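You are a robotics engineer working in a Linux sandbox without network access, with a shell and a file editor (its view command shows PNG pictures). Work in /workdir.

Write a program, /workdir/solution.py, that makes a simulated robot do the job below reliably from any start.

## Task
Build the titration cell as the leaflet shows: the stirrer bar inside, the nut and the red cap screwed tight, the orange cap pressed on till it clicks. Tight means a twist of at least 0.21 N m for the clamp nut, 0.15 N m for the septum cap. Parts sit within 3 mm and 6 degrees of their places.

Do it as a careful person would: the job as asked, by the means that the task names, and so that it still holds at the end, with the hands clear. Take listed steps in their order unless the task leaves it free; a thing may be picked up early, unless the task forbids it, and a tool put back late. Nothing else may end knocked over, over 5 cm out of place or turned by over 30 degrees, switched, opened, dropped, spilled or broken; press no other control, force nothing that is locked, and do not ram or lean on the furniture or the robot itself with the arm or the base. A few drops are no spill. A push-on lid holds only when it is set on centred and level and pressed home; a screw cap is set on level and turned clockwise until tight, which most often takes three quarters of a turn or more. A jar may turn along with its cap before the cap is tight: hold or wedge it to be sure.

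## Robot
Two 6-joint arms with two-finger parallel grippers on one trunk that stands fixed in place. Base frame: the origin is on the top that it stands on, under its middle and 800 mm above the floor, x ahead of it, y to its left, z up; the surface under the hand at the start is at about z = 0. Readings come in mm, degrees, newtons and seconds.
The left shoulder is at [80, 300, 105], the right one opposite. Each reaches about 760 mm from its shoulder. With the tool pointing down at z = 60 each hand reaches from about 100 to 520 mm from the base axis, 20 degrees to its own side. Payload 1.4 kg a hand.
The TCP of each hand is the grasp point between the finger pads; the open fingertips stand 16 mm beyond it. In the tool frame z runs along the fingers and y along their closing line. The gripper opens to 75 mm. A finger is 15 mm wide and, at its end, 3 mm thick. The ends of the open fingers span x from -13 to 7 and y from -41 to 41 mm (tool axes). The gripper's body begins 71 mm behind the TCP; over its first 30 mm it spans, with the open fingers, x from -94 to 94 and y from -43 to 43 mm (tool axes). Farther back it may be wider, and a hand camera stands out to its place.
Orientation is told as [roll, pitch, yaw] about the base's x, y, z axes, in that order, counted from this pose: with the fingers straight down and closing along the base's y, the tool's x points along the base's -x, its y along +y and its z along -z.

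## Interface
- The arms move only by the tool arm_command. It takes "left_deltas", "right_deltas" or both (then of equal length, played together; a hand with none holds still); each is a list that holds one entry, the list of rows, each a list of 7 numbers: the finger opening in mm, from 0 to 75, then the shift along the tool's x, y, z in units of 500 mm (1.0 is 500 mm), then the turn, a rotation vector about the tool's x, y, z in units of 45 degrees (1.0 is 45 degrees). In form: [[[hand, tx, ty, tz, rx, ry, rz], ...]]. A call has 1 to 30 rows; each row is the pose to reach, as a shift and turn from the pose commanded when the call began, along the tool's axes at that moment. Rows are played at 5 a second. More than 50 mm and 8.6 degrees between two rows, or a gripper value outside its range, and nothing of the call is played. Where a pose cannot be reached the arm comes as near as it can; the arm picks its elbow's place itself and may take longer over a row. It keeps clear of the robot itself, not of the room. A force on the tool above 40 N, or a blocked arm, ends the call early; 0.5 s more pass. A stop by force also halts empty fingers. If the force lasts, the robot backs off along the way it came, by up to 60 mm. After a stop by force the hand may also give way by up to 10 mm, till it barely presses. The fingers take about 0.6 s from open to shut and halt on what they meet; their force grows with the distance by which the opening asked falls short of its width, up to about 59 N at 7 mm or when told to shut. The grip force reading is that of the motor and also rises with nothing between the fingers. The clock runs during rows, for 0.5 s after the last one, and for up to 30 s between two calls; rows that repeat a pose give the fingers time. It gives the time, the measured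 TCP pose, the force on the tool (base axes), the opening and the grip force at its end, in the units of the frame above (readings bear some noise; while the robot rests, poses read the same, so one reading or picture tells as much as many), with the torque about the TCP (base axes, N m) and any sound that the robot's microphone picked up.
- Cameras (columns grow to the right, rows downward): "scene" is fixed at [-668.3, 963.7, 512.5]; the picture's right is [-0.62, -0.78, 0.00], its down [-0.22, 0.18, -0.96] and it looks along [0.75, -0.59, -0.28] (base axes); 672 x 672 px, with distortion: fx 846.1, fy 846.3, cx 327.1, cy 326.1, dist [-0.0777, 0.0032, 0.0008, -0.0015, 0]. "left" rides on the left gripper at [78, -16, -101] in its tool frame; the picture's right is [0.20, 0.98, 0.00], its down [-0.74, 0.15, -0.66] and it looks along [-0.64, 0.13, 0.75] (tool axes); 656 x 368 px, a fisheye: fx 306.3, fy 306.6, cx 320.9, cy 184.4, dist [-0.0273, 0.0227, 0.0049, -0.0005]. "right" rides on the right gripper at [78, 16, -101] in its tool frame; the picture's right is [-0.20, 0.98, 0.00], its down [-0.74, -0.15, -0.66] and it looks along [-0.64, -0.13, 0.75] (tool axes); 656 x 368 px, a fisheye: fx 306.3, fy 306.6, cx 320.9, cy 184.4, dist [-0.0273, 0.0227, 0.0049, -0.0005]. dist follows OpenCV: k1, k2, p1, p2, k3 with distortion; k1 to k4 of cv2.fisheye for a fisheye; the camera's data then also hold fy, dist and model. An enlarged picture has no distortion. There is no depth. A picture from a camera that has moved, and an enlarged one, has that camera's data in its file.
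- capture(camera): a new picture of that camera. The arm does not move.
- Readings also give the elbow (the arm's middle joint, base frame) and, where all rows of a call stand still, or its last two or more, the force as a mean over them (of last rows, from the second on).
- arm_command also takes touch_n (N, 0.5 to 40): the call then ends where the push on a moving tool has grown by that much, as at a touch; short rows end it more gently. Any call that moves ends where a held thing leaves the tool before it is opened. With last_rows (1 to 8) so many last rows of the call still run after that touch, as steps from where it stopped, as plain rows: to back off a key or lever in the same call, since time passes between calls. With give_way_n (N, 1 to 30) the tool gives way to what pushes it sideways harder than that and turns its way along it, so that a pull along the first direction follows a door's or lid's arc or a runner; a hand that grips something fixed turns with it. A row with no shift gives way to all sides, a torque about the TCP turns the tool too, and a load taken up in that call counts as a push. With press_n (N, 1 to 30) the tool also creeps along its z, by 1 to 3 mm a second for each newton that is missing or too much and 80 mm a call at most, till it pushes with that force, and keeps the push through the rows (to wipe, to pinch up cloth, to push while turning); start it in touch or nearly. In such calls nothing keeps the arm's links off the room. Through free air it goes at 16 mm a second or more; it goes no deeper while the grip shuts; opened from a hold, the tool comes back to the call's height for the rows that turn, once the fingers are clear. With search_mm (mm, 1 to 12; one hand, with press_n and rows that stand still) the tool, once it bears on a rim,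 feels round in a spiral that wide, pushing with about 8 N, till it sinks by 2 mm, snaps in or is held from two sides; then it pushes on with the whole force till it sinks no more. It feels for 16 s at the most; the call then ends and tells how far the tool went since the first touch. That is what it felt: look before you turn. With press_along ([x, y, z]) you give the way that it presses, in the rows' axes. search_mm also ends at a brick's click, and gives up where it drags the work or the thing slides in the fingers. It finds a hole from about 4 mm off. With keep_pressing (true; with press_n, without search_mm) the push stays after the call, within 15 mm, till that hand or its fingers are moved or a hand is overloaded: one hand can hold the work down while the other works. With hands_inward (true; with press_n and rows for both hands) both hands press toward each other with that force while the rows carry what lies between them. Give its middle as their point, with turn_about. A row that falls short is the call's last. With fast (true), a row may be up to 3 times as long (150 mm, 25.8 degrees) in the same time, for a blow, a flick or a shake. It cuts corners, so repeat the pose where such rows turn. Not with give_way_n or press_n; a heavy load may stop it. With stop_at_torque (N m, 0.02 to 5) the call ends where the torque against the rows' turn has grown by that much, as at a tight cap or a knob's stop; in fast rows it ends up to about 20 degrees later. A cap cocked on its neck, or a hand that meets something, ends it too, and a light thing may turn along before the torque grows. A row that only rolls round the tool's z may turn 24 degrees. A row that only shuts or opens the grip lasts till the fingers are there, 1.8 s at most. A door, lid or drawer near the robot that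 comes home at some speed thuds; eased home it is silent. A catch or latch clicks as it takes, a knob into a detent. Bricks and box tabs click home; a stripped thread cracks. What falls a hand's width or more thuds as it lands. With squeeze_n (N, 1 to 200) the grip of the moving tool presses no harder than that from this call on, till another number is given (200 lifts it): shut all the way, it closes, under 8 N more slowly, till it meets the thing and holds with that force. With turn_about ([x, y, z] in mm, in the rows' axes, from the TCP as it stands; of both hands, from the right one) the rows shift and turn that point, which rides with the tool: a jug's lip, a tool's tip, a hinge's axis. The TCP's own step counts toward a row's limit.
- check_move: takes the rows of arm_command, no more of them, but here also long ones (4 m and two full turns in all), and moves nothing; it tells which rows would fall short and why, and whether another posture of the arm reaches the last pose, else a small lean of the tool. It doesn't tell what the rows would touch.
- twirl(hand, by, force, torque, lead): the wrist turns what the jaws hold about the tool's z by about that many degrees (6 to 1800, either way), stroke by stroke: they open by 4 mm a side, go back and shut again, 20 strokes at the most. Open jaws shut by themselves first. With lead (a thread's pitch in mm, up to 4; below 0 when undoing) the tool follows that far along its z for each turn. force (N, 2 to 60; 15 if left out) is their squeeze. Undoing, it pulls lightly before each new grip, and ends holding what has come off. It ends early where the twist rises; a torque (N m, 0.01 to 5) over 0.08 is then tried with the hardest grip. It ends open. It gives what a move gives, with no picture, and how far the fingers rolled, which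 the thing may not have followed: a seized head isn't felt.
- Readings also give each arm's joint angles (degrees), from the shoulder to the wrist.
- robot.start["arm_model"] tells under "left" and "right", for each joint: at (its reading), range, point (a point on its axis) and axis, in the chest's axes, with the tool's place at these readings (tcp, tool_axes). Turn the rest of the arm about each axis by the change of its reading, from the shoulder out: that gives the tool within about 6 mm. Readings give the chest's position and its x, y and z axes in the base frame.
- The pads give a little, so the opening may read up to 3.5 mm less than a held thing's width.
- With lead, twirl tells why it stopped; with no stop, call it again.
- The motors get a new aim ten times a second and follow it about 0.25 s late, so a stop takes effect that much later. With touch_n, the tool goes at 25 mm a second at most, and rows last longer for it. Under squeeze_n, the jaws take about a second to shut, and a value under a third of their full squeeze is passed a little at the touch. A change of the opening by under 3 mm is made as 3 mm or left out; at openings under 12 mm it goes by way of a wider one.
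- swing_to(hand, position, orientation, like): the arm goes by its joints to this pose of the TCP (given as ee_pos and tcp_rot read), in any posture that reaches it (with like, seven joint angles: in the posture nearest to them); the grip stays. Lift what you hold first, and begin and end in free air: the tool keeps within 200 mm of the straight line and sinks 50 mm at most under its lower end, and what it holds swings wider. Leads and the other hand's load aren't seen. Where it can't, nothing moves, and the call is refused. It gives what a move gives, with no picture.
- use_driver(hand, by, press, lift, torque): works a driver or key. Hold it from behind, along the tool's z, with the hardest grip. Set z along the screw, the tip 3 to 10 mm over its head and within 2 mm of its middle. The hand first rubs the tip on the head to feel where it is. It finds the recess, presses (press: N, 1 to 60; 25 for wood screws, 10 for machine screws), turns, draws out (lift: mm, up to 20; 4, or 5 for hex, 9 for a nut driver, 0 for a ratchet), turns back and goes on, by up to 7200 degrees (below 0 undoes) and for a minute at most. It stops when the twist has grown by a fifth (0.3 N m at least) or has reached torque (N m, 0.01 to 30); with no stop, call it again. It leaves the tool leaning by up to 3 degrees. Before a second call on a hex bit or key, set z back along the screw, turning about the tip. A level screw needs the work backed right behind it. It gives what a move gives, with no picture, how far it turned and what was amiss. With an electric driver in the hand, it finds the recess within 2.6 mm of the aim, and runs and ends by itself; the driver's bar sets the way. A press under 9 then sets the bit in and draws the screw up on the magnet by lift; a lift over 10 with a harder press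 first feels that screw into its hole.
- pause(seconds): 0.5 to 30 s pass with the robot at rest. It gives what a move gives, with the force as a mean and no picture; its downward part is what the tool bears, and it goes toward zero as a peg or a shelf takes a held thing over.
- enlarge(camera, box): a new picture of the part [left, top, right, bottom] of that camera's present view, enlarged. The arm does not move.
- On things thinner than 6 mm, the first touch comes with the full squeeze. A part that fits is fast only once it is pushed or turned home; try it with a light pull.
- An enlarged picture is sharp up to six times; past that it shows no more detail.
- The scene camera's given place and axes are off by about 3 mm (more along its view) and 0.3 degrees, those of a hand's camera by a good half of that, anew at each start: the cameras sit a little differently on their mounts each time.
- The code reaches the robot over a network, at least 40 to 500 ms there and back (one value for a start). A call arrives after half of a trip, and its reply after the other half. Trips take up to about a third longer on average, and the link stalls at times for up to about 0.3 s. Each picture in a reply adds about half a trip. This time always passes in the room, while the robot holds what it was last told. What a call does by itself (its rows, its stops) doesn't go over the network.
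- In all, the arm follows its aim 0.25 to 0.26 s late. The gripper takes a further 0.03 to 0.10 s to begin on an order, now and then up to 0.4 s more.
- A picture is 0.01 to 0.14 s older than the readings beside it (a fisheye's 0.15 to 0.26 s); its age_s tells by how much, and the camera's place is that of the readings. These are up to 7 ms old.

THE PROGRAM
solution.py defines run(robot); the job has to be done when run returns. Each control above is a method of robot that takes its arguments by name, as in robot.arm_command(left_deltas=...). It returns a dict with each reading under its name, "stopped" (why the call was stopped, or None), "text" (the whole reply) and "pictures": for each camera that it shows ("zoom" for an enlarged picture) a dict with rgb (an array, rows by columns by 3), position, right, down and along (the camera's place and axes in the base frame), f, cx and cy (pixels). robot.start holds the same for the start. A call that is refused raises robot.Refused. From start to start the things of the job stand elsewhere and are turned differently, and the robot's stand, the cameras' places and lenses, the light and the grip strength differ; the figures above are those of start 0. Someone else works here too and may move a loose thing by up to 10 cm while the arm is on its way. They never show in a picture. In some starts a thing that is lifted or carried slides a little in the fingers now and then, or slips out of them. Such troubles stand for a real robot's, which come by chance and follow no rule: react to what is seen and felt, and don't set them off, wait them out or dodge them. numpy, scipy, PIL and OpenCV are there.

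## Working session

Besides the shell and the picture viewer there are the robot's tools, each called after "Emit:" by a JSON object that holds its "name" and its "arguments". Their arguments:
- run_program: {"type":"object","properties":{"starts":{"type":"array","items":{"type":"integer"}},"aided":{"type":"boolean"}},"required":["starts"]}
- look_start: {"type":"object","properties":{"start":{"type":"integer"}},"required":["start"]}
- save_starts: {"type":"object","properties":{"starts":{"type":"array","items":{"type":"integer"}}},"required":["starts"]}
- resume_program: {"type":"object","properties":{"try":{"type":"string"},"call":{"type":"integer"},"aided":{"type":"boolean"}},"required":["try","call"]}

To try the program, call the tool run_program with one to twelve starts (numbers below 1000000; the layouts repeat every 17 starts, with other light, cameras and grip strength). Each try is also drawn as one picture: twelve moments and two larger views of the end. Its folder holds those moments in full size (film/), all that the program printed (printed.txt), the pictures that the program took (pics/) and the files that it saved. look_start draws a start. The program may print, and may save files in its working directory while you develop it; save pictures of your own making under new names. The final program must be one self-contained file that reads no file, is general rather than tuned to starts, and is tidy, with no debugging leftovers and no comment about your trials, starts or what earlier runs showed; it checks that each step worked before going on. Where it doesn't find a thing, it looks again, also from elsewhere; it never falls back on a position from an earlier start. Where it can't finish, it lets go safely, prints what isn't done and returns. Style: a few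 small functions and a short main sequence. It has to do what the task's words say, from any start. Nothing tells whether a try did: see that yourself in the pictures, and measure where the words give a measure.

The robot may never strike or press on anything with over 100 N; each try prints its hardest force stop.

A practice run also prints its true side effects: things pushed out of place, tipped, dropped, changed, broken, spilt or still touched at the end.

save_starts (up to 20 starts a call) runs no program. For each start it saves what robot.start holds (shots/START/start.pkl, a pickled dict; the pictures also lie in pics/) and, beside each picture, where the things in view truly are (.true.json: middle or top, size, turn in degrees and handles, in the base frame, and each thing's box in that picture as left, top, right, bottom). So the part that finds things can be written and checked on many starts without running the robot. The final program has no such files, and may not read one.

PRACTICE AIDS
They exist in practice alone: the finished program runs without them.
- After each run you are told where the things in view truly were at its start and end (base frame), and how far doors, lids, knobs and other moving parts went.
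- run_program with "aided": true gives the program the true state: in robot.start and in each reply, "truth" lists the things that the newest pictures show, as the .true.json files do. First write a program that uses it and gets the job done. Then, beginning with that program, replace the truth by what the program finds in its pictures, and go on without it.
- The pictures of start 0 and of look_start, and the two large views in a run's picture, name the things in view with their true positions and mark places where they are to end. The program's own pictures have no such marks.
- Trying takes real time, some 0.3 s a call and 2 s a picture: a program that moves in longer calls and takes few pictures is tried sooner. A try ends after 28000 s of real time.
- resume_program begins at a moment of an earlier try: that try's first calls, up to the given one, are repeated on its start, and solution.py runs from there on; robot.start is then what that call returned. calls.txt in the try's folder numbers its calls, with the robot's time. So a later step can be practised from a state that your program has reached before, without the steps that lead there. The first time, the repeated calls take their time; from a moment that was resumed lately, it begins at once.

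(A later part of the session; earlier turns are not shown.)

```bash
cd /workdir && cat src/80_skills.py src/90_main.py
```

```text
# ---------------------------------------------------------------- taking and leaving

FIRM, LIGHT = 200, 12  # the squeeze to hold with, and one at which the fingers slip before a thread suffers


def check_stand(rig):
    """Make sure that the stand, the largest obstacle, has not moved, if any camera faces it."""
    facing = [side for side in SIDES if rig.world.shows(rig.lenses[side], "stand") > 0.6]
    if facing and not any(rig.look(side, "stand", 0.4) for side in facing):
        raise Mishap("the stand is not where it was")


def grab(rig, side, name, held, opening):
    """Come down on a part, looking at it on the way, and shut the fingers at a pose in its frame."""
    world = rig.world
    lift = UP * lift_of(name, world[name])
    rig.park(other(side))
    rig.grip[side] = opening
    rig.reach(side, shifted(world[name] @ held, lift))
    check_stand(rig)
    for height in (lift, UP * 14, UP * 0):
        if not rig.settle(side, shifted(world[name] @ held, height), 1.0):
            raise Mishap(f"the {side} hand does not get at the {name}")
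        if not rig.look(side, name):
            raise Mishap(f"the {name} is not where it was")
    rig.settle(side, world[name] @ held, 0.7)
    rig.taken_from = world.read[side], inv(world[side]) @ world[name]
    pinch(rig, side, name, FIRM)
    centre_in_hand(world, side, name)


def take(rig, name):
    """Pick a part up, by way of stopovers on the bench if it needs them.  Returns the hand."""
    world = rig.world
    for _ in range(4):
        side, held, opening, stopover = plan_move(world, name)
        grab(rig, side, name, held, opening)
        rig.shift(side, UP * lift_of(name, world[name]), 5)
        allow_slip(world, name)
        rig.look(side, name)
        if stopover is None:
            return side
        set_down(rig, side, name, stopover @ holding_turn(world, side, name, stopover, False))
    raise Mishap(f"no hold on the {name} suits its seat")


def pinch(rig, side, name, squeeze):
    if abs(rig.fingers(side, 0, squeeze_n=squeeze) - PARTS[name].width + 1.5) > 4:
        raise Mishap(f"the fingers missed the {name}")


def at_grip(world, name, mm, degrees):
    """The doubt of a held part that may have shifted, and turned about the spot where it is held."""
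    arm = lever(-world.local[name][:3, :3] @ PARTS[name].tips)
    return arm @ spread(mm, degrees) @ arm.T


def centre_in_hand(world, side, name):
    """The fingers have drawn a part into their middle plane, and it moves with them."""
    world.hand_over(name, side)
    world.loosen(name, at_grip(world, name, (0.3, 3, 0.3), (3, 1, 3)))
    T = world.local[name]
    axis, grip = T[:3, 2], carry(T, PARTS[name].tips)
    rows = np.array([[0, 1, 0, 0, 0, 0], [0, 0, 0, *np.cross(axis, [0, 1, 0])]]) @ lever(grip - T[:3, 3])
    world.constrain(name, rows, [-grip[1], -np.degrees(axis[1])], [0.15, 0.4])


def allow_slip(world, name):
    """Allow for a held part having slid down or swung between the fingers."""
    down = np.r_[world[world.parent[name]][2, :3] * [1, 0, 1], 0, 0, 0]
    world.loosen(name, np.outer(down, down) + at_grip(world, name, (0.25, 0.03, 0.25), (0.1, 1.5, 0.1)))


def lower(rig, side, name, floor, slow_over):
    """Let a held part down till it rests on something or is 3 mm under a height; slowly over another."""
    world = rig.world

    def behind():
        return (world.read[side] - rig.aim[side])[2, 3]

    for _ in range(20):
        height = world[name][2, 3]
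        if behind() > 5 or height < floor - 3:
            break
        rig.shift(side, -UP * min(max(height - floor, 0) + 3, 7 if height > slow_over else 20), 1.5)
    rig.shift(side, UP * max(behind() - 3, 0), 1.5)


def let_go(rig, side, name, parent):
    """Open the fingers and draw them away."""
    world = rig.world
    world.hand_over(name, parent)
    world.loosen(name, spread(1, 1.5))
    rig.aim[side] = world.read[side]
    rig.fingers(side, PARTS[name].width + SLACK, squeeze_n=FIRM)
    rig.shift(side, UP * 28 - world[side][:3, 2] * 10, 5)


def set_down(rig, side, name, rest):
    """Leave a held part at a pose on the bench or in its holder."""
    world = rig.world
    rig.reach(side, shifted(rest @ inv(world.local[name]), UP * lift_of(name, rest)))
    allow_slip(world, name)
    rig.look(side, name)
    rig.settle(side, shifted(rest @ inv(world.local[name]), UP * (lift_of(name, rest) - 22)))
    lower(rig, side, name, rest[2, 3] - 6, 0)
    let_go(rig, side, name, None)
    world.loosen(name, spread((1, 1, 5), 1))
    tilt = swing(world[name][:3, 2], rest[:3, 2])
    world.constrain(name, np.eye(6)[2:5], [rest[2, 3] - world[name][2, 3], *tilt[:2]], [0.2, 0.3, 0.3])


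# ---------------------------------------------------------------- fitting in

def off_seat(world, name):
    """How far a part is beside its seat and over it, and by how much it is turned against it."""
    part, T, seat = PARTS[name], world[name], seat_pose(world, name)
    offset = carry(T - seat, UP * part.travel)
    return norm(offset[:2]), offset[2], angle(T[:3, 2], seat[:3, 2]) if part.round else norm(gap(seat, T)[3:])


def in_seat(world, name, play):
    """Whether a part has entered its seat and is less than `play` over its end."""
    beside, over, turned_by = off_seat(world, name)
    return beside < 3.5 and -3 < over < play and turned_by < 6


def note_seated(world, name):
    """Take in that a part sits in its seat."""
    T = world.local[name]
    misses = [*(PARTS[name].seat - T[:3, 3]), *swing(T[:3, 2], UP)[:2]]
    world.constrain(name, np.eye(6)[:5], misses, [0.3, 0.3, 0.5, 0.5, 0.5])


def post_watcher(rig, side, name, tool):
    """Put the free hand where its camera sees a held part's foot from another side than the working one."""
    world, part = rig.world, PARTS[name]
    eye = carry(tool, world.local[side + " camera"][:3, 3])
    foot = tool @ world.local[name]
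    targets = np.vstack([carry(foot, circle(6) * part.width / 2 + UP * z) for z in (-4, 2, 8, 14)])
    tools = np.array([shifted(tool, UP * z) for z in (-part.travel, 0, 40)])
    keep_off = [robot_cloud(world, side, tools), robot_cloud(world, side, world[side])]
    goal = viewpoint(world, other(side), targets, 230, keep_off, [eye], name, world.arm_bodies(side, tool))
    rig.grip[other(side)] = 75
    return goal is not None and rig.travel(other(side), goal)


def look_at_seat(rig, hands, name):
    """Measure a part and what is built so far.  Returns which of these things were seen."""
    world, seen = rig.world, set()
    built = ["stand"] + [thing for thing in world.things if world.parent[thing] in PARTS and thing != name]
    framed = {name, PARTS[name].host, *(thing for thing in built if PARTS[thing].round)}
    around = np.vstack([carry(world[thing], PARTS[thing].hull) for thing in framed])
    for hand in hands:
        view = rig.picture(hand, around)
        for thing in built:
            least = SEEN if thing == PARTS[name].host else CLEAR
            if world.shows(view, thing) > 0.4 and world.measure(view, thing, least):
                seen.add(thing)
        if world.measure(view, name):
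            seen.add(name)
    return seen


def over_seat(world, name, turn, height):
    """The tool pose that holds a part at a height over the mouth of its seat."""
    return shifted(seat_pose(world, name) @ turn @ inv(world.local[name]), UP * (PARTS[name].travel + height))


def bring(rig, side, name):
    """Carry a part to over its seat.  Returns its spin there, and the hands that watch it."""
    world = rig.world
    turn = holding_turn(world, side, name, seat_pose(world, name), True)
    watched = post_watcher(rig, side, name, over_seat(world, name, turn, 4))
    check_stand(rig)
    rig.reach(side, over_seat(world, name, turn, HOVER))
    return turn, [other(side), side] if watched else [side]


def align(rig, side, name, turn, hands):
    """Line a held part up just over the mouth of its seat."""
    world = rig.world
    entry = (0, 0, 0) if PARTS[name].round else PARTS["clamp nut"].seat  # the lid meets the stud first
    allow_slip(world, name)
    for height in (HOVER, 4, 4):
        rig.settle(side, over_seat(world, name, turn, height), 0.5, carry(world.local[name], entry))
        if not look_at_seat(rig, hands, name) > {name}:
            raise Mishap(f"the {name} cannot be seen over its seat")
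    rig.settle(side, over_seat(world, name, turn, 3), 0.4, carry(world.local[name], entry))


def press(rig, side, point, force):
    """Push straight down at a point, stir a little to overcome friction, and ease off again."""
    start, read = rig.aim[side], rig.world.read[side]
    ramp = [start @ inv(read) @ rig.world.links[side].straining(read, point, f)
            for f in np.linspace(0, force, int(force / 2) + 2)]
    stir = [shifted(ramp[-1], by) for by in circle(6) * 2.5]
    if rig.play(side, ramp[1:] + stir + ramp[-1:], rest=2):
        rig.play(side, ramp[-2::-1], rest=1)
    else:
        rig.play(side, [start], rest=1)


def clicked(rig):
    return "snap" in rig.heard or "click" in rig.heard


def push_home(rig, side, name, hands):
    """Let a part down and push it ever harder, as long as it is in line.  True if it is in."""
    world, part = rig.world, PARTS[name]
    floor = seat_pose(world, name)[2, 3]
    for force in range(0, part.push + 1, 5):
        if force > 10 and len(hands) > 1:
            rig.park(hands.pop(0))
        if force:
            press(rig, side, world[name][:3, 3], force)
        if not in_seat(world, name, part.rest + 2):
            lower(rig, side, name, floor, floor + part.travel - 5)
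        allow_slip(world, name)
        look_at_seat(rig, hands, name)
        beside, over, _ = off_seat(world, name)
        if name == CAP:
            if clicked(rig):
                return True
        elif in_seat(world, name, part.rest + 1) and (part.twist or force >= 10):
            return True
        if beside > 2.2 and over > max(part.travel - 3, part.rest + 2):
            return False
    return in_seat(world, name, 0.5 if name == CAP else part.rest + 2)


def insert(rig, side, name, turn, hands):
    """Get a part that is held over its seat into it, in a few attempts."""
    world, part = rig.world, PARTS[name]
    for _ in range(4):
        align(rig, side, name, turn, hands)
        if push_home(rig, side, name, hands):
            return
        rig.shift(side, UP * (part.travel + HOVER - off_seat(world, name)[1]), 3)
        world.unsettle(name)
    raise Mishap(f"the {name} does not go in")


def drop_in(rig, side, name, turn, hands):
    """Let the stirrer bar go just over the vessel's floor, and feel that it has left the fingers."""
    world = rig.world
    align(rig, side, name, turn, hands)
    if not rig.shift(side, -UP * (PARTS[name].travel + 3), 3):
        raise Mishap(f"the {name} does not go in")
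    let_go(rig, side, name, "stand")
    if rig.fingers(side, 0) > 3:
        world.hand_over(name, side)
        raise Mishap(f"the {name} is still in the fingers")
    world.forget(name)


# ---------------------------------------------------------------- screwing

def about(point, degrees):
    return pose(point) @ spin(degrees) @ pose(-point)


def stroke_range(world, side, name):
    """How far the hand can swing clockwise and back about a part's axis, in degrees."""
    room, axis = Room(world, [name]), world[name][:3, 3]
    steps = np.arange(1, 25) * 5
    free = [room.rate(side, np.array([about(axis, way * a) @ world[side] for a in steps]),
                      PARTS[name].width + AIRS[0], -UP * PARTS[name].rest) for way in (-1, 1)]
    return [5 * int(np.cumprod(scores > 0.25).sum()) for scores in free]


def swing_hand(rig, side, axis, degrees, step, **options):
    """Turn the hand's command about an upright axis, keeping the strain that it has."""
    world, count = rig.world, int(abs(degrees) / step) + 1
    strain = rig.aim[side] @ inv(world.read[side])
    turns = [about(axis, degrees * (k + 1) / count) for k in range(count)]
    return rig.play(side, [strain @ world.reading_for(side, T @ world[side]) for T in turns], rest=1, **options)


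def twist(rig, side, axis):
    """The torque (N m) with which a part resists being turned clockwise about its axis."""
    arm = (rig.world[side][:3, 3] - axis) / 1000
    return rig.reply[side + "_torque"][2] + np.cross(arm, rig.reply[side + "_wrist_force"])[2]


def regrip(rig, side, name, hold, squeeze):
    """Open, swing round to a hold given by the tool's pose against the part's origin, and shut again."""
    world = rig.world
    rig.aim[side] = world.read[side]
    rig.fingers(side, PARTS[name].width + AIRS[0])
    swing_hand(rig, side, world[name][:3, 3], gap(world[side], hold)[5], 6.5)
    world.loosen(name, spread((0.3, 0.3, 0.5), 0.3))
    if name not in look_at_seat(rig, [side], name) or off_seat(world, name)[0] > 3.5:
        raise Mishap(f"the {name} came off its thread")
    rig.settle(side, shifted(hold, world[name][:3, 3]), 0.8)
    pinch(rig, side, name, squeeze)


def tighten(rig, side, name):
    """Turn a firmly held part in small steps; True once it resists with the twist that it needs."""
    axis, turned_by, resisted = rig.world[name][:3, 3], 0, 0
    while turned_by < (20 if resisted < 0.09 else 45) and resisted < PARTS[name].twist:
        step = 2 if resisted < 0.12 else 0.7
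        swing_hand(rig, side, axis, -step, 1)
        turned_by, resisted = turned_by + step, twist(rig, side, axis)
    return resisted >= PARTS[name].twist


def screw(rig, side, name):
    """Run a part down its thread stroke by stroke in a light grip, then tighten it in a firm one."""
    world, part = rig.world, PARTS[name]
    rig.park(other(side))
    ahead, back = stroke_range(world, side, name)
    stroke = min(ahead + back, 120)
    if stroke < 20:
        raise Stuck(f"no room to turn the {name}")
    back = np.clip(stroke / 2, stroke - ahead, back)
    hold = spin(back) @ shifted(world[side], -world[name][:3, 3])
    world.hand_over(name, part.host)
    pinch(rig, side, name, LIGHT)
    degrees = stroke - back
    for _ in range(int(3600 / stroke)):
        axis, rig.aim[side] = world[name][:3, 3], shifted(world.read[side], -UP * 3)
        free = swing_hand(rig, side, axis, -degrees, 4.5, stop_at_torque=0.2) and twist(rig, side, axis) < 0.17
        if not free or in_seat(world, name, 0.2):
            regrip(rig, side, name, spin(min(15 - stroke / 2, 0)) @ hold, FIRM)
            if tighten(rig, side, name):
                return
        regrip(rig, side, name, hold, LIGHT)
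        degrees = stroke
    raise Stuck(f"the {name} does not get tight")


# ---------------------------------------------------------------- the job

def free_hands(rig):
    """Let go of what is in its seat, put back what is not, and take both hands away."""
    world = rig.world
    for side in SIDES:
        for name in rig.load(side):
            if in_seat(world, name, PARTS[name].rest + 2.5):
                let_go(rig, side, name, PARTS[name].host)
        if not rig.load(side):
            rig.aim[side] = world.read[side]
            rig.fingers(side, min(world.opening[side] + SLACK, 75), squeeze_n=FIRM)
        if world[side][2, 3] < 240:
            rig.shift(side, UP * 30 - world[side][:3, 2] * 10, 5)
        rig.park(side)
    for side in SIDES:
        for name in rig.load(side):
            read, held = rig.taken_from
            set_down(rig, side, name, world.true_tool(side, read)[0] @ held)
            rig.park(side)


def take_stock(rig, name):
    """After a mishap, see where the fixtures and the part now are; the part may have slid into its seat."""
    world, part = rig.world, PARTS[name]
    for fixture in filter(world.knows, ["stand", *HOLDERS]):
        if not inspect(rig, fixture):
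            find_again(rig, fixture, world[fixture][:3, 3])
    if not world.knows("stand"):
        raise Stuck("the stand is lost")
    last = world[name][:3, 3] if world.knows(name) else None
    if last is not None and name != BAR and off_seat(world, name)[0] < 15:
        world.put(name, pose(part.seat + UP * part.rest / 2), spread((1, 1, 2 + part.rest / 2), 2), part.host)
        if inspect(rig, name):
            return
    find_again(rig, name, last)
    if not world.knows(name):
        raise Stuck(f"the {name} is lost")


def install(rig, name):
    """Take a part, bring it into its seat, fasten it and check that it stays there."""
    world, part = rig.world, PARTS[name]
    if in_seat(world, name, part.rest + 2.5):
        side, held, opening, _ = plan_move(world, name)
        hands = [side]
        grab(rig, side, name, held, opening)
        if not push_home(rig, side, name, hands):
            raise Mishap(f"the {name} does not go in")
    else:
        side = take(rig, name)
        turn, hands = bring(rig, side, name)
        if name == BAR:
            return drop_in(rig, side, name, turn, hands)
        insert(rig, side, name, turn, hands)
    if part.twist:
        screw(rig, side, name)
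        hands = [side]
    let_go(rig, side, name, part.host)
    if name == CAP and clicked(rig):
        note_seated(world, name)
    if name not in look_at_seat(rig, hands, name) or not in_seat(world, name, 2.5):
        raise Mishap(f"the {name} does not sit in its place")
    note_seated(world, name)


def persist(rig, name):
    """Install a part; after a mishap, clear the hands, take stock and go on from there."""
    rig.heard = ""
    for attempt in range(6):
        try:
            if attempt:
                free_hands(rig)
                take_stock(rig, name)
            return install(rig, name)
        except Mishap as mishap:
            print(mishap)
            rig.world.snags += [rig.world[side] for side in SIDES]
    raise Stuck(f"the {name} could not be put in place")


def run(robot):
    rig, todo = Rig(robot), list(STEPS)
    try:
        for side in SIDES:
            rig.shift(side, UP * 15)
            rig.park(side)
        survey(rig)
        for name in missing(rig.world, ["stand", *STEPS]):
            raise Stuck(f"the {name} was not found")
        while todo:
            persist(rig, todo[0])
            print("in place:", todo.pop(0))
    except (Stuck, Mishap, robot.Refused) as trouble:
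        print(f"{trouble}; not done: {', '.join(todo)}")
    try:
        free_hands(rig)
    except (Mishap, robot.Refused) as trouble:
        print(f"{trouble}; the hands may not be clear")
```

```bash
cd /workdir && cat src/10_geometry.py src/20_solids.py src/30_parts.py
```

```text
"""Builds the titration cell of the leaflet with two arms and their hand cameras.

Every part is a solid of known shape.  Its pose is measured by fitting the edges of that shape
to camera pictures, and the arms are steered by what the cameras see.  Units: mm, degrees, N.
"""
import itertools

import cv2
import numpy as np
from scipy.spatial import ConvexHull, cKDTree
from scipy.spatial.transform import Rotation

# ---------------------------------------------------------------- poses (4 x 4 matrices)

UP = np.array([0.0, 0.0, 1.0])
STAR = np.vstack([np.eye(3), -np.eye(3)])
FINGERS_DOWN = np.diag([-1.0, 1.0, -1.0])
inv, norm = np.linalg.inv, np.linalg.norm


def unit(v):
    return np.asarray(v, float) / (norm(v, axis=-1, keepdims=True) + 1e-12)


def rot(vector):
    """The rotation matrix of a rotation vector in degrees."""
    return cv2.Rodrigues(np.radians(np.array(vector, float)))[0]


def rotvec(R):
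    return np.degrees(Rotation.from_matrix(R[:3, :3]).as_rotvec())


def pose(place=(0, 0, 0), R=np.eye(3)):
    T = np.eye(4)
    T[:3, :3], T[:3, 3] = R, place
    return T


def spin(degrees):
    return pose(R=rot([0, 0, degrees]))


def carry(T, points):
    """The points as placed by one pose, or by each pose of a stack."""
    if T.ndim > 2:
        return points @ T[:, :3, :3].swapaxes(1, 2) + T[:, None, :3, 3]
    return np.asarray(points, float) @ T[:3, :3].T + T[:3, 3]


def shifted(T, by):
    return pose(by) @ T


def nudged(T, step):
    """T shifted by step[:3] and turned about its own origin by step[3:], in outer axes."""
    return pose(T[:3, 3] + step[:3], rot(step[3:]) @ T[:3, :3])


def gap(A, B):
    """The step that nudges A into B."""
    return np.r_[B[:3, 3] - A[:3, 3], rotvec(B[:3, :3] @ A[:3, :3].T)]


def lever(offset):
    """Turns a step about one point into the same step about a point that much farther on."""
    M = np.eye(6)
    M[:3, 3:] = np.radians(np.cross(offset, np.eye(3)))
    return M


def swing(a, b):
    """The smallest rotation vector that turns direction a into direction b."""
    axis = np.cross(a, b)
    return unit(axis) * np.degrees(np.arctan2(norm(axis), np.dot(a, b)))


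def angle(a, b):
    return np.degrees(np.arctan2(norm(np.cross(a, b)), np.dot(a, b)))


def heading(v):
    return np.degrees(np.arctan2(v[1], v[0]))


def wrap(degrees):
    return (degrees + 180) % 360 - 180


def circle(n):
    a = np.arange(n) * 2 * np.pi / n
    return np.c_[np.cos(a), np.sin(a), np.zeros(n)]


# ---------------------------------------------------------------- solids

class Lathe:
    """A solid turned about an upright axis; its (radius, height) profile runs up the outside."""

    def __init__(self, profile, at=(0, 0), clear=False, smooth=()):
        self.profile, self.at, self.clear = np.array(profile, float), np.r_[at, 0.0], clear
        run = unit(np.diff(self.profile, axis=0))
        self.outward = np.c_[run[:, 1], -run[:, 0]]
        self.corners = [i for i, (r, _) in enumerate(self.profile) if r > 0 and i not in smooth]
        self.rough = self.skin(max(2, self.profile[:, 0].max() / 4))

    def edges(self, eye, step):
        """Points, tangents and outward directions of the rims and outlines seen from the eye."""
        found = []
        for i in self.corners:
            r, z = self.profile[i]
            ring = circle(max(10, int(2 * np.pi * r / step)))
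            out = unit(self.outward[max(i - 1, 0):i + 1].sum(0))
            found.append((ring * r + UP * z + self.at, np.cross(UP, ring), ring * out[0] + UP * out[1]))
        e = eye - self.at
        for (r0, z0), (r1, z1) in zip(self.profile, self.profile[1:]):
            if z1 - z0 < max(1.5, 0.7 * step):
                continue
            cosine = (r0 + (r1 - r0) * (e[2] - z0) / (z1 - z0)) / (np.hypot(e[0], e[1]) + 1e-9)
            n = max(1, int((z1 - z0) / step))
            for side in (-1, 1) if abs(cosine) < 1 else ():
                a = np.arctan2(e[1], e[0]) + side * np.arccos(cosine)
                out = np.array([np.cos(a), np.sin(a), 0])
                along = out * (r1 - r0) + UP * (z1 - z0)
                points = self.at + out * r0 + UP * z0 + np.outer((np.arange(n) + 0.5) / n, along)
                found.append((points, np.tile(unit(along), (n, 1)), np.tile(out, (n, 1))))
        return found

    def skin(self, step):
        rings = [ends for a, b in zip(self.profile, self.profile[1:])
                 for ends in np.linspace(a, b, int(norm(b - a) / step) + 2)]
        return np.vstack([circle(int(2 * np.pi * r / step) + 3) * r + UP * z for r, z in rings]) + self.at

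    def hides(self, eye, points):
        if self.clear:
            return np.zeros(len(points), bool)
        e, d = eye - self.at, (points - eye)[:, None]
        (r0, z0), (r1, z1) = self.profile[:-1].T, self.profile[1:].T
        rise = np.where(abs(z1 - z0) < 1e-3, 1e-3, z1 - z0)
        ra, rb = r0 + (r1 - r0) * (e[2] - z0) / rise, (r1 - r0) * d[..., 2] / rise
        a = d[..., 0] ** 2 + d[..., 1] ** 2 - rb ** 2 + 1e-12
        b = e[0] * d[..., 0] + e[1] * d[..., 1] - ra * rb
        square = b ** 2 - a * (e[0] ** 2 + e[1] ** 2 - ra ** 2)
        hit = np.zeros(len(points), bool)
        for side in (-1, 1):
            t = (-b + side * np.sqrt(abs(square))) / a
            share = (e[2] + t * d[..., 2] - z0) / rise
            hit |= ((square > 0) & (t > 0) & (t < 1) & (share >= 0) & (share <= 1)).any(1)
        return hit


class Block:
    """The convex hull of some points."""

    clear = False

    def __init__(self, points):
        hull = ConvexHull(points)
        self.planes = np.unique(hull.equations.round(4), axis=0)
        self.facets = hull.points[hull.simplices]
        normals, seams = hull.equations[:, :3], []
        for i, k in np.argwhere(hull.neighbors > np.arange(len(normals))[:, None]):
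            a, b = np.delete(self.facets[i], k, axis=0)
            n, m, count = normals[i], normals[hull.neighbors[i, k]], int(norm(b - a) + 0.5)
            if n @ m < 0.9999:
                seams += [(a + (b - a) * (j + 0.5) / count, unit(b - a), n, m) for j in range(count)]
        self.seams, self.rough = np.array(seams).swapaxes(0, 1), skin([self], 15)

    def edges(self, eye, step):
        points, along, n, m = self.seams[:, ::max(1, int(step))]
        facing = np.sign([((eye - points) * n).sum(1), ((eye - points) * m).sum(1)]).sum(0)
        seen = (facing == 0) | ((facing > 0) & ((n * m).sum(1) < 0.6))
        return [(points[seen], along[seen], unit(n + m)[seen])]

    def skin(self, step):
        found = []
        for a, b, c in self.facets:
            n = int(max(norm(b - a), norm(c - b), norm(a - c)) / step) + 1
            i, j = np.triu_indices(n + 1)
            found.append(a + np.outer(j - i, b - a) / n + np.outer(i, c - a) / n)
        return np.vstack(found)

    def hides(self, eye, points):
        start = self.planes[:, :3] @ eye + self.planes[:, 3] + 0.15
        slope = (points - eye) @ self.planes[:, :3].T + 1e-9
        t = -start / slope
        enter, leave = np.where(slope < 0, t, 0).max(1), np.where(slope > 0, t, 1).min(1)
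        return np.maximum(enter, 0) < np.minimum(leave, 1)


def box(low, high, rounding=0):
    inner = np.array(list(itertools.product(*zip(np.add(low, rounding), np.subtract(high, rounding)))))
    bulge = unit([d for d in itertools.product(range(3), repeat=3) if any(d)]) * rounding
    return Block(np.vstack([c + bulge * np.sign(c - inner.mean(0)) for c in inner]))


def skin(solids, step):
    """Points on the surface of some solids, about a step apart."""
    points = np.vstack([solid.skin(step) for solid in solids])
    return points[np.unique(np.floor(points / (0.8 * step)), axis=0, return_index=True)[1]]


def corners(points):
    return points[ConvexHull(points).vertices]


def hidden(eye, points, bodies):
    """Which points the bodies, given as (solids, pose), hide from the eye."""
    mask = np.zeros(len(points), bool)
    for solids, T in bodies:
        back = inv(T)
        e, p = carry(back, eye), carry(back, points)
        for solid in solids:
            mask[~mask] = solid.hides(e, p[~mask])
    return mask



# ---------------------------------------------------------------- the parts and the hands

class Part:
    """A thing on the bench.  Its origin is under its foot, with z along its axis.

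    mark: the colour by which it is spotted, and between which heights its last solid has it.
    grip: its width where it is held, and the point of that axis to which the fingertips reach down.
    seat: the part that takes it, its place there, and how far it slides in.
    push: the most force that it may need to go in.
    thread: how high it rests before it is screwed down, and the twist (N m) to tighten it to.
    foot: how high it stands in its holder.
    """

    def __init__(self, solids, mark, grip=None, seat=None, push=0, thread=None, round=True, foot=0):
        self.solids, self.push, self.round, self.foot = solids, push, round, foot
        self.width, self.tips = grip or (None, None)
        self.host, self.seat, self.travel = seat or (None, None, None)
        self.rest, self.twist = thread or (0, None)
        coarse = skin(solids, 8)
        self.size, self.middle = norm(np.ptp(coarse, axis=0)) / 2, (coarse.min(0) + coarse.max(0)) / 2
        step = 2 if self.size < 200 else 8
        self.cloud, self.hull, paint = skin(solids, step), corners(coarse), skin(solids[-1:], step)
        self.colour, low, high = mark
        self.paint = corners(paint[(paint[:, 2] >= low) & (paint[:, 2] <= high)])
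        self.mark = (self.paint.min(0) + self.paint.max(0)) / 2
        self.mark_radius = np.sqrt(np.sort(np.ptp(self.paint, axis=0))[1:].prod()) / 2


def port(at, top, outer, bore):
    """A socket on the lid: a tube with a broken outer edge and a funnel into its bore."""
    return Lathe([(outer, 20.4), (outer, top - 0.5), (outer - 0.5, top), (bore + 1.2, top),
                  (bore, top - 1.2), (bore, top - 12)], at, smooth=[5])


def rim(radius, height, at):
    return Lathe([(radius, height + 0.1), (radius, height)], at, smooth=[1])


def lid_solids():
    ear = circle(32) * 15 + [0, 66, 0]
    plate = [circle(64) * 48.7 + UP * 6.3, circle(64) * 49 + UP * 20.4, ear + UP * 6.3, ear + UP * 20.4]
    return [Block(np.vstack(plate)), Lathe([(0, 0), (49, 0), (49, 15)], smooth=[2]), rim(4.35, 20.4, (0, 66)),
            port((0, 0), 38.4, 15, 10.3), port((0, -31), 46.4, 8, 4.1),
            port((22, 20), 32.4, 9.4, 6.2), port((-22, 20), 32.4, 9.4, 6.2)]


def stand_solids():
    return [Lathe([(42.25, 65), (42.25, 112), (38.75, 112)], clear=True, smooth=[0]),
            Lathe([(8, 41), (8, 112), (4, 112), (4, 133), (3, 134), (0, 134)], (0, 66)),
            Lathe([(46, 41), (46, 49), (0, 49)]), box((-70, -68.3, 0), (70, 87.7, 41), 4.3)]


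def holder_solids(length, height, holes):
    half = length / 2
    block = [(a * x, b * y, z) for x, y in ((half, 19), (half - 3, 22)) for a in (-1, 1) for b in (-1, 1) for z in (0, height)]
    return [rim(radius, height, (x, 0)) for x, radius in holes] + [Block(block)]


def leaflet_solids():
    sheet = [(x, y + d, z) for x in (-210, 210) for y, z in ((-96, 0), (90, 265)) for d in (0, 2)]
    return [box((-210, -90, 0), (210, 96, 1)), Block(sheet)]


def turned(*profile):
    return Lathe([(0, profile[0][1]), *profile, (0, profile[-1][1])])


def glass(*profile):
    return Lathe(profile, clear=True)


PARTS = {
    "stand": Part(stand_solids(), ("white", 0, 41), round=False),
    "electrode holder": Part(holder_solids(157, 50, [(-55.5, 11.2), (0, 7.2), (55.5, 7.2)]),
                             ("pale blue", 0, 50), round=False),
    "stopper holder": Part(holder_solids(137, 21, [(-49.5, 5.2), (0, 5.2), (49.5, 7.2)]),
                           ("pale blue", 0, 21), round=False),
    "leaflet": Part(leaflet_solids(), ("paper", 0, 265), round=False),
    "stirrer bar": Part([turned((2, 0), (4, 2), (4, 28), (2, 30))], ("grey", 10, 30),
                        grip=(8, (0, 0, 17)), seat=("stand", (0, 0, 64), 48)),
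    "lid": Part(lid_solids(), ("blue", 20, 33),
                grip=(16, (0, -31, 29)), seat=("stand", (0, 0, 105.7), 22), push=10, round=False),
    "clamp nut": Part([turned((9, 0), (9, 5.2), (14, 5.2), (14, 16.6), (13.6, 17), (4.45, 17))], ("brass", 5, 17),
                      grip=(28, (0, 0, 5)), seat=("lid", (0, 66, 20.4), 8), push=5, thread=(7.4, 0.4)),
    "septum": Part([turned((3.2, 0), (4, 0.7), (4, 6.1), (7.5, 6.1), (7.5, 15.2), (6.7, 16))], ("grey", 6, 16),
                   grip=(15, (0, 0, 8)), seat=("lid", (0, -31, 40.3), 6), push=20),
    "red cap": Part([turned((12.5, 0), (12.45, 20.5), (12, 21), (3.45, 21))], ("red", 0, 21),
                    grip=(25, (0, 0, 7)), seat=("lid", (0, -31, 39.3), 17), push=5, thread=(4.1, 0.31)),
    "yellow stopper": Part([turned((5.2, 0), (6, 0.8), (6, 14.1), (9, 14.1), (9, 30.5), (7.5, 32))], ("yellow", 14, 32),
                           grip=(18, (0, 0, 20)), seat=("lid", (22, 20, 18.4), 14), push=20),
    "blue electrode": Part([glass((6, 0), (6, 76.5)),
                            turned((8.5, 76.5), (8.5, 107), (6.5, 109), (4.5, 109), (4.5, 118))], ("blue", 76, 109),
                           grip=(17, (0, 0, 92)), seat=("lid", (-22, 20, -44.1), 76.5), push=20, foot=6),
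    "green electrode": Part([glass((9, 0), (10, 1.2), (10, 72)),
                             turned((13, 72), (13, 98), (7.5, 98), (5.5, 96.8))], ("green", 72, 98),
                            grip=(26, (0, 0, 86)), seat=("lid", (0, 0, -33.6), 72), push=20),
    "drying tube": Part([glass((5, 0), (5, 13), (9.5, 13), (9.5, 63)),
                         turned((7.65, 15.7), (7.65, 50.4))], ("tan", 15, 51),
                        grip=(19, (0, 0, 42)), seat=("green electrode", (0, 0, 85), 13), push=15, foot=37),
    "orange cap": Part([turned((12.5, 0), (12.5, 14), (10.5, 16))], ("orange", 0, 16),
                       grip=(25, (0, 0, 4)), seat=("drying tube", (0, 0, 55), 8), push=35),
}
STEPS = [name for name in PARTS if PARTS[name].host]
BAR, CAP = "stirrer bar", "orange cap"


def finger(sign):
    def hull(*sections):
        return Block([(x, sign * y, z) for z, back, thick in sections for x in (back, 7) for y in (0, thick)])
    return [hull((15.5, -4, 3), (-13, -35, 7), (-28, -55, 13)), hull((-28, -55, 13), (-40, -90, 18), (-70, -95, 25))]


SIDES = {"left": 1, "right": -1}
FINGERS = {sign: finger(sign) for sign in (-1, 1)}
PALMS = {side: [box((-94, -43, -80), (7, 43, -55)), Lathe([(30, -170), (30, -80)], (-44, 0)),
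                box((76, -18 * sign - 12, -124), (100, -18 * sign + 12, -103))] for side, sign in SIDES.items()}
PAD, PAD_END = np.array([-1.0, 0, 8]), np.array([1.0, 0, 12])
MOUNTS = [([Lathe([(48, 0), (48, 45), (28, 45), (28, 120)])], pose()),
          ([Lathe([(20, 0), (20, 600)])], pose(UP * 100, rot([0, -19, 0])))] + [
    ([Lathe([(48, 0), (53, 60), (53, 152), (0, 152)]), box((-38, -102, -1), (38, 102, 2))], pose((60, 300 * sign, 0)))
    for sign in SIDES.values()]
FIXTURES = np.vstack([carry(T, skin(solids, 6)) for solids, T in MOUNTS])
```

```bash
cd /workdir && cat src/40_vision.py; cat dev/devtools.py dev/main12.py dev/mk.sh dev/lib.py dev/patch.py
```

```text
# ---------------------------------------------------------------- pictures and edge fitting

class View:
    """One picture with its camera, and the bodies that may stand in the way."""

    def __init__(self, picture, camera=None):
        axes = np.c_[picture["right"], picture["down"], picture["along"]]
        self.T = pose(picture["position"], Rotation.from_matrix(axes).as_matrix())
        self.lens, self.rgb, self.camera, self.screens = picture, picture["rgb"], camera, []
        self.size = np.array(self.rgb.shape[1::-1])
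        self.smooth = cv2.GaussianBlur(self.rgb.astype(np.float32), (0, 0), 0.9)
        sample = self.smooth[::3, ::3]
        self.cast = np.median((sample + 4) / (sample.mean(2, keepdims=True) + 4), axis=(0, 1))
        self.grain = max(2.5, 2.5 * np.percentile(norm(self.smooth[::3, 2::3] - self.smooth[::3, :-2:3], axis=2), 40))

    @property
    def eye(self):
        return self.T[:3, 3]

    def project(self, points):
        p = (np.asarray(points) - self.eye) @ self.T[:3, :3]
        xy, k = p[..., :2] / np.maximum(p[..., 2:], 1e-3), self.lens.get("dist")
        if self.lens.get("model") == "fisheye":
            t = np.arctan2(norm(p[..., :2], axis=-1, keepdims=True), p[..., 2:])
            xy = unit(p[..., :2]) * t * np.polyval([*k[3::-1], 1], np.minimum(t, 1.5) ** 2)
        elif k is not None:
            x, y, r2 = xy[..., 0], xy[..., 1], np.minimum((xy ** 2).sum(-1), 2.5)
            scale = 1 + k[0] * r2 + k[1] * r2 ** 2 + k[4] * r2 ** 3
            xy = np.stack([x * scale + 2 * k[2] * x * y + k[3] * (r2 + 2 * x * x),
                           y * scale + 2 * k[3] * x * y + k[2] * (r2 + 2 * y * y)], -1)
        f = self.lens["f"]
        return xy * [f, self.lens.get("fy", f)] + [self.lens["cx"] - 0.5, self.lens["cy"] - 0.5]

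    def slopes(self, points):
        """Pixels per mm for shifts of the points along x, y and z, as (n, 3, 2)."""
        return (self.project(points[:, None] + 0.1 * np.eye(3)) - self.project(points)[:, None]) * 10

    def scale(self, point):
        """Pixels per mm across the line of sight at a point."""
        return np.sqrt(np.linalg.svd(self.slopes(np.array([point]))[0])[1].prod()) + 1e-6

    def inside(self, uv, margin=3):
        return ((uv > margin) & (uv < self.size - margin)).all(-1)

    def shown(self, points):
        """The share of some points that lie in the picture with nothing in front of them."""
        return np.mean(self.inside(self.project(points)) & ~hidden(self.eye, points, self.screens))

    def outline(self, solids, T, step):
        """The edges of a body that show in this picture: points, pixels, normals in the picture."""
        eye = carry(inv(T), self.eye)
        points, along, out = (np.vstack(x) for x in zip(*(e for s in solids for e in s.edges(eye, step))))
        probes, points = carry(T, points + 0.2 * out), carry(T, points)
        uv = self.project(points)
        keep = self.inside(uv)
        keep[keep] = ~hidden(self.eye, probes[keep], [(solids, T)] + self.screens)
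        tangent = unit(self.project(points[keep] + 0.1 * along[keep] @ T[:3, :3].T) - uv[keep])
        return points[keep], uv[keep], tangent[:, ::-1] * [1, -1]

    def crossings(self, uv, normals, reach):
        """Where edges of the picture cross each normal, and how clear they are (0 to 1)."""
        s = np.arange(-reach - 2, reach + 3)
        sideways = normals[:, ::-1] * [1, -1]
        line = uv[:, None] + normals[:, None] * s[:, None]
        profile = sum(cv2.remap(self.smooth, (line + sideways[:, None] * k).astype(np.float32), None,
                                cv2.INTER_LINEAR, borderMode=cv2.BORDER_REPLICATE)
                      for k in (-3, -1.5, 0, 1.5, 3)) / 5
        g = norm(profile[:, 2:] - profile[:, :-2], axis=2)
        before, here, after = g[:, :-2], g[:, 1:-1], g[:, 2:]
        peak = (here > before) & (here >= after)
        offsets = s[2:-2] + np.where(peak, 0.5 * (after - before) / (2 * here - before - after + 1e-9), 0)
        grain = self.grain * np.sqrt((profile[:, 2:-2].mean(2) + 30) / 110)
        return offsets, peak * here ** 3 / (here ** 3 + grain ** 3)


def edge_equations(view, solids, T, blur):
    """Normal equations for the nudge that lays a body's edges on the picture's, and which edges are found."""
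    scale = view.scale(T[:3, 3])
    points, uv, normals = view.outline(solids, T, max(1.0, 4 / scale))
    if len(points) < 6:
        return np.zeros((6, 6)), np.zeros(6), normals, np.zeros(len(points))
    sigma = max(blur * scale, 0.9)
    offsets, clear = view.crossings(uv, normals, int(3 * sigma) + 1)
    pull = clear * np.exp(-0.5 * (offsets / sigma) ** 2)
    total = pull.sum(1)
    miss, weight = (pull * offsets).sum(1) / (total + 1e-9), total / (total + 0.25)
    along = np.einsum("nij,nj->ni", view.slopes(points), normals)
    J = np.c_[along, np.radians(np.cross(points - T[:3, 3], along))]
    weight = weight / (2 * sigma) ** 2
    return J.T @ (J * weight[:, None]), J.T @ (weight * miss), normals, pull.max(1)


def fit(view, solids, T, expected, doubt, coarse, strict):
    """Refine a pose against a prior.  Returns it, its information and the share of edges found:
    of all edges or, if strict, of those that run in the direction in which the fewest are found."""
    prior = inv(doubt)
    for blur in np.geomspace(coarse, 0.15, 14):
        H, b, normals, found = edge_equations(view, solids, T, blur)
        T = nudged(T, np.linalg.solve(H + prior, b + prior @ gap(T, expected)))
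    shares = np.linalg.eigvals(np.linalg.solve(normals.T @ normals + 3 * np.eye(2), normals.T * found @ normals))
    return T, H, shares.real.min() if strict else found.sum() / (len(found) + 10)


def edge_maps(view, shrink, bins=8):
    """How clearly an edge of each direction passes near each pixel of the shrunken picture."""
    small = cv2.resize(np.sqrt(view.smooth + 8) * 16, None, fx=shrink, fy=shrink, interpolation=cv2.INTER_AREA)
    gx, gy = cv2.Sobel(small, -1, 1, 0, scale=0.25), cv2.Sobel(small, -1, 0, 1, scale=0.25)
    xx, xy, yy = (gx * gx).sum(2), (gx * gy).sum(2), (gy * gy).sum(2)
    power, direction = np.hypot(xx - yy, 2 * xy), np.arctan2(2 * xy, xx - yy)
    clear = power / (power + (2.5 * np.sqrt(np.median(power)) + 6) ** 2)
    maps = [clear * np.exp(4 * (np.cos(direction - 2 * np.pi * k / bins) - 1)) for k in range(bins)]
    maps = [cv2.GaussianBlur(m.astype(np.float32), (0, 0), 0.9) for m in maps]
    return [m - 0.6 * cv2.blur(m, (11, 11)) for m in maps]


def seek(view, solids, guesses, reach, cell, count=3):
    """Slide each guess across the line of sight by up to `reach`; the poses that match best."""
    scale = view.scale(guesses[0][:3, 3])
    shrink = min(1.0, 1 / (cell * scale))
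    n = int(reach * scale * shrink) + 1
    maps = [np.pad(m, n) for m in edge_maps(view, shrink)]
    found = []
    for T in guesses:
        points, uv, normals = view.outline(solids, T, 2 / (scale * shrink))
        if len(points) < 10:
            continue
        bins = np.round(np.arctan2(normals[:, 1], normals[:, 0]) * len(maps) / np.pi).astype(int) % len(maps)
        cells = np.unique(np.c_[((uv + 0.5) * shrink).astype(int), bins], axis=0)
        score = sum(maps[k][v:v + 2 * n + 1, u:u + 2 * n + 1] for u, v, k in cells
                    if v + 2 * n < maps[0].shape[0] and u + 2 * n < maps[0].shape[1]) / (len(cells) + 10)
        for v, u in np.argwhere(score == cv2.dilate(score, np.ones((5, 5)))):
            found.append((score[v, u], T, points.mean(0), np.array([u - n, v - n]) / shrink))
    found.sort(key=lambda f: -f[0])
    return [shifted(T, np.linalg.pinv(view.slopes(centre[None])[0].T) @ pixels)
            for _, T, centre, pixels in found[:count]]



# ---- development only
import json, pickle, sys, time, os
np.set_printoptions(precision=1,suppress=True,linewidth=200)
LONG={'titration stand':'stand','cell lid':'lid','blue indicator electrode':'blue electrode','green generator electrode':'green electrode','septum cap':'red cap','drying tube cap':'orange cap'}
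def truth_pose(t):
    n=LONG.get(t['name'],t['name']); off={'stand':9.7,'lid':16}.get(n,0); h=t['size'][2]
    return n,pose(t['centre'])@spin(t['yaw'])@pose(R=rot([t['tilt'],0,0]))@pose([0,-off,-h/2 if t['tilt'] else t['foot_top_z'][0]-t['centre'][2]])
def overlay(view,bodies,k=1,step=1.0,im=None):
    if im is None: im=cv2.resize(view.rgb[:,:,::-1].copy(),None,fx=k,fy=k,interpolation=cv2.INTER_CUBIC)
    for solids,T in bodies:
        _,uv,_=view.outline(solids,T,max(step,6/k/view.scale(T[:3,3])))
        for u,v in uv: cv2.circle(im,(int(((u+.5)*k-.5)*16),int(((v+.5)*k-.5)*16)),10,(255,0,255),-1,cv2.LINE_AA,4)
    return im
class Dev:
    n=0; clock=0; calls=0; truth={}; known={}; quiet=False; verbose=True; log=None
import builtins
def say(*a): builtins.print(*a,file=Dev.log,flush=True)
class Spy:
    def __init__(s,r): s.r=r; s.start=r.start; s.Refused=r.Refused
    def __getattr__(s,k):
        def f(**kw):
            r=getattr(s.r,k)(**kw); Dev.calls+=1
            Dev.truth={LONG.get(t['name'],t['name']):t for t in r.get('truth',[])}; Dev.known.update(Dev.truth); Dev.clock=r.get('clock',Dev.clock)
            ex=[l for l in r['text'].split('\n') if not l.startswith(('left_','right_','chest','clock','left joints','right joints','stops so far','head pan'))]
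            if k=='arm_command' and ex: say('   !',Dev.calls,ex)
            return r
        return f
def instrument(robot):
    Dev.log=open('log.txt','w'); os.makedirs('dbg',exist_ok=True)
    pic,match,learn=Rig.picture,World.match,World.learn
    def picture(self,side,points=None):
        v=pic(self,side,points); Dev.n+=1; v.id=Dev.n; v.im=v.rgb[:,:,::-1].copy()
        w=self.world; state=dict(flaws=w.flaws,read=w.read,opening=w.opening,parent=w.parent,local=w.local,P=w.P.astype(np.float64))
        cv2.imwrite('dbg/%03d.png'%v.id,v.im)
        pickle.dump(dict(state=state,lens={k:x for k,x in v.lens.items() if k!='rgb'},camera=v.camera,truth=Dev.truth,call=Dev.calls),open('dbg/%03d.pkl'%v.id,'wb'))
        return v
    def m(self,view,name,*a,**k):
        share,les=match(self,view,name,*a,**k)
        if Dev.quiet: return share,les
        if les is not None:
            T=nudged(self[name],les[2])
            if share>SEEN*0.6: overlay(view,[(PARTS[name].solids,T)],im=view.im); cv2.imwrite('dbg/%03d.jpg'%view.id,view.im)
            t=Dev.truth.get(name); err=(carry(self[name],PARTS[name].middle*[0,1,1])-t['centre']) if t else ''
            say('  p%d %s %s %.2f'%(view.id,view.camera[0],name,share),les[2],'chi %.0f'%(les[2]@np.linalg.solve(les[1],les[2])),'est-true',err,t['tilt'] if t else '')
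        else: say('  p%d %s %s none'%(view.id,view.camera[0],name))
        return share,les
    Rig.picture,World.match=picture,m
    ident=recognise
    def identify_(world,view,name,spot):
        LOG.clear(); Dev.quiet=True; ident(world,view,name,spot); Dev.quiet=False; t=Dev.known.get(name); ok=world.knows(name)
        best=max(LOG,key=lambda x:x[5],default=None)
        if best or t and norm(spot[:2]-t['centre'][:2])<30: say('  i%d %s %s'%(view.id,name,'FOUND' if ok else 'no'),spot.round(),'%.2f %.2f %.2f up %.0f'%(*best[1:4],best[4][2,2]) if best else '-','true off %.0f'%norm((carry(best[4],PARTS[name].middle) if best else spot)[:2]-t['centre'][:2]) if t else '')
        if ok: overlay(view,[(PARTS[name].solids,best[4])],im=view.im); cv2.imwrite('dbg/%03d.jpg'%view.id,view.im)
    globals()['recognise']=identify_
    pickle.dump({k:v for k,v in robot.start.items()},open('start.pkl','wb'))
    return Spy(robot)
def status(rig,side,name,tag=''):
    if not rig.world.knows(name) or not rig.world.knows(PARTS[name].host): return
    w=rig.world; r=rig.reply; S=seat_pose(w,name); T=w[name]
    say(' ',tag,'c%d'%Dev.calls,'off seat',T[:3,3]-S[:3,3],'tilt %.1f'%angle(T[:3,2],S[:3,2]),'lag',gap(w.read[side],rig.aim[side]),'F',r[side+'_wrist_force'],r[side+'_torque'],'q4 %.0f'%r[side+'_joint angles'][4] if side+'_joint angles' in r else '','g',r[side+'_opening'])
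def aided_start(rig):
    w=rig.world
    for t in rig.robot.start['truth']:
        n,T=truth_pose(t); w.put(n,T,spread((.5,.5,.2),(.2,.2,1) if upright(T) else 2))
    for side in SIDES: rig.shift(side,UP*15); rig.park(side)
    for side in SIDES:
        eyes=[]
        for k in range(2):
            g=viewpoint(w,side,carry(w['stand'],PARTS['stand'].hull[::5]),300,[robot_cloud(w,other(side),w[other(side)])],eyes,'stand')
            rig.travel(side,g); rig.look(side,['stand']); eyes.append(w[side+' camera'][:3,3])
        rig.park(side); say(side,w.flaws[side])
def errors(w):
    mid=lambda T,n: carry(T,PARTS[n].middle); c=np.median([mid(w[n],n)-mid(truth_pose(Dev.known[n])[1],n) for n in w.things if n in Dev.known],0); out='common %s'%c.round()
    for n,p in PARTS.items():
        if n not in w.things: out+=' MISSING:'+n; continue
        if n not in Dev.known: out+=' ?'+n; continue
        T=truth_pose(Dev.known[n])[1]; e=carry(w[n],p.middle)-carry(T,p.middle)-c; a=abs(angle(w[n][:3,2],UP)-Dev.known[n]['tilt']) if p.round else abs(gap(w[n],T)[5])
        out+=' %s:%.0f'%(n[:3],norm(e)) if norm(e)<9 and a<6 else ' BAD:%s%s/%.0f'%(n,e.round(),a)
    return out
_run=run
def wrap_log(fn,after=None,before=None):
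    f=globals()[fn]
    def g(*a,**k):
        if before: before(*a)
        r=f(*a,**k)
        if after: after(r,*a)
        return r
    globals()[fn]=g
def print(*a): say('PRINT',*a,'c%d t%d'%(Dev.calls,Dev.clock)); sys.stdout.write(' '.join(map(str,a))+'\n') if not str(a[0]).startswith('in place') else 0
def st(tag): return lambda r,rig,side,name,*a: status(rig,side,name,tag+(' %s'%r if isinstance(r,(bool,np.bool_)) else ''))
wrap_log('survey',lambda r,rig: say('SURVEY %d calls %d pics %.0fs'%(Dev.calls,Dev.n,Dev.clock),errors(rig.world)))
wrap_log('install',lambda r,rig,name: say('truth',Dev.truth.get(name),np.array(off_seat(rig.world,name)) if rig.world.knows(name) else ''),lambda rig,name: (say('==',name,'c%d'%Dev.calls),setattr(Dev,'name',name)))
wrap_log('plan_move',lambda r,w,name: say('plan',r[0],'lean %.0f'%angle(r[1][:3,2],-UP),'stop',None if r[3] is None else (r[3][:3,3],r[3][:3,2]),'air',r[2]-PARTS[name].width))
wrap_log('take',lambda r,rig,name: say('held',rig.world.local[name][:3,3],rig.world.local[name][:3,2],rig.reply[r+'_opening']))
wrap_log('bring',lambda r,rig,side,name: say('hands',r[1]))
for fn in ('align','lower','push_home','regrip','tighten'): wrap_log(fn,st(fn))
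wrap_log('press',lambda r,rig,side,p,f: status(rig,side,Dev.name,'pressed %d'%f),lambda rig,side,p,f: status(rig,side,Dev.name,'seen'))
wrap_log('let_go',lambda r,rig,side,name,p: say('let go',name,p,'c%d'%Dev.calls))
wrap_log('inspect',lambda r,rig,name: say('inspect',name,r,'c%d'%Dev.calls))
wrap_log('stroke_range',lambda r,*a: say('range',r))
def _sw(r,rig,side,axis,deg,step):
    if deg<0: say('  turn %.1f did %.1f tw %.2f'%(deg,gap(Dev.before,rig.world[side])[5],twist(rig,side,axis)),r,rig.reply[side+'_wrist_force'],rig.reply[side+'_finger_force'])
wrap_log('swing_hand',_sw,lambda rig,side,*a: setattr(Dev,'before',rig.world[side]))
wrap_log('find_again',lambda r,rig,name,near: say('refound',name,*([rig.world[name][:3,3],rig.world[name][:3,2]] if rig.world.knows(name) else ['NOT']),Dev.known.get(name),'c%d'%Dev.calls))
_play=Rig.play
def play(self,side,poses,rest=0,**o):
    r=_play(self,side,poses,rest,**o)
    if norm(self.reply[side+'_wrist_force'])>9: say('   F',Dev.calls,self.reply[side+'_wrist_force'],'lag',gap(self.world.read[side],self.aim[side]))
    return r
Rig.play=play
def run(robot):
    _run(instrument(robot))
#!/bin/bash
cd /workdir; cat src/*.py dev/devtools.py "$@" > solution.py; python3 -c "
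import ast;ast.parse(open('solution.py').read())"
import glob, json, pickle, sys
sys.path.insert(0,'/workdir/dev')
for _f in sorted(glob.glob('/workdir/src/*.py')):
    exec(compile(open(_f).read(),_f,'exec'))
exec(compile(open('/workdir/dev/devtools.py').read(),'devtools','exec'))
from mont import mont
np.set_printoptions(precision=2,suppress=True,linewidth=160)
def loadpic(stem):
    p=json.load(open(stem+'.json')); p['rgb']=cv2.imread(stem+'.png')[:,:,::-1].copy(); return p
def shape_report(items,solids,blur=0.3,free=(1,1,1,1),minn=15):
    """items: [(view,T)] -> per circle / wall least-squares corrections"""
    acc={}
    for view,T in items:
        eye=carry(inv(T),view.eye); scale=view.scale(T[:3,3]); R=T[:3,:3]
        for si,s in enumerate(solids):
            for gi,(p,al,out) in enumerate(s.edges(eye,max(0.7,3/scale))):
                P=carry(T,p); uv=view.project(P); keep=view.inside(uv)
                keep[keep]=~hidden(view.eye,carry(T,p+.2*out)[keep],[(solids,T)]+view.screens)
                if keep.sum()<1: continue
                p,al,P,uv,out=p[keep],al[keep],P[keep],uv[keep],out[keep]
                nr=unit(view.project(P+.1*al@R.T)-uv)[:,::-1]*[1,-1]; sg=max(blur*scale,.9)
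                off,cl=view.crossings(uv,nr,int(3*sg)+1); pull=cl*np.exp(-.5*(off/sg)**2)
                j=pull.argmax(1); ii=np.arange(len(j)); miss=off[ii,j]; w=pull[ii,j]
                a=np.einsum('nij,nj->ni',view.slopes(P),nr)@R
                if isinstance(s,Lathe):
                    rad=unit((p-s.at)*[1,1,0]); key=(si,'c',*s.profile[s.corners[gi]]) if gi<len(s.corners) else (si,'w',round(float(norm((p-s.at)[:,:2],axis=1).mean()),1),round(float(p[:,2].mean())))
                else: continue
                J=np.c_[(a*rad).sum(1),a[:,2],a[:,0],a[:,1]]*free
                acc.setdefault(key,[]).append(np.c_[J,miss,w])
    for key in sorted(acc):
        A=np.vstack(acc[key]); J,m,w=A[:,:4],A[:,4],A[:,5]
        if len(A)<minn: continue
        x=np.linalg.solve(J.T@(J*w[:,None])+np.eye(4)*30,J.T@(w*m))
        print(key[0],key[1],'%5.1f %5.1f'%key[2:],'n%5d found %.2f'%(len(A),w.mean()),'dr,dz,dx,dy',x.round(2))
EXTRA={0:{'stirrer bar':(400,-80)},4:{'stirrer bar':(430,-330)},7:{'stirrer bar':(400,-250)},8:{'septum':(400,-380)}}
def true_world(s):
    from lay import layout
    w=World(pickle.load(open(f'/workdir/shots/{s%17}/start.pkl','rb')))
    for t in layout(s).values(): w.put(*truth_pose(t),spread(1,1))
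    for n,p in EXTRA.get(s%17,{}).items(): w.put(n,pose([*p,0]),spread(1,1))
    return w
def replay(run,i):
    """world and view of debug picture i"""
    d=pickle.load(open(f'{run}/dbg/{i:03d}.pkl','rb')); w=World(pickle.load(open(f'{run}/start.pkl','rb')))
    w.__dict__.update(d['state']); v=View({**d['lens'],'rgb':cv2.imread(f'{run}/dbg/{i:03d}.png')[:,:,::-1].copy()},d['camera']); v.T=w[v.camera]; v.truth=d['truth']
    return w,v
import re
def sub(f,a,b,n=1):
    p='/workdir/src/'+f; s=open(p).read(); assert s.count(a)>=1,(f,a[:60]); assert n==0 or s.count(a)==n,(f,a[:60],s.count(a)); open(p,'w').write(s.replace(a,b))
def fn(f,name,new,indent=''):
    """replace a whole def"""
    p='/workdir/src/'+f; s=open(p).read(); m=re.search(r'^%sdef %s\(.*?(?=^\n+(%s)?\S|\Z)'%(indent,name,indent),s,re.S|re.M); assert m,name
    rest=s[m.end():]
    open(p,'w').write(s[:m.start()]+(new.strip('\n')+'\n'+rest if new else rest.lstrip('\n')))
```

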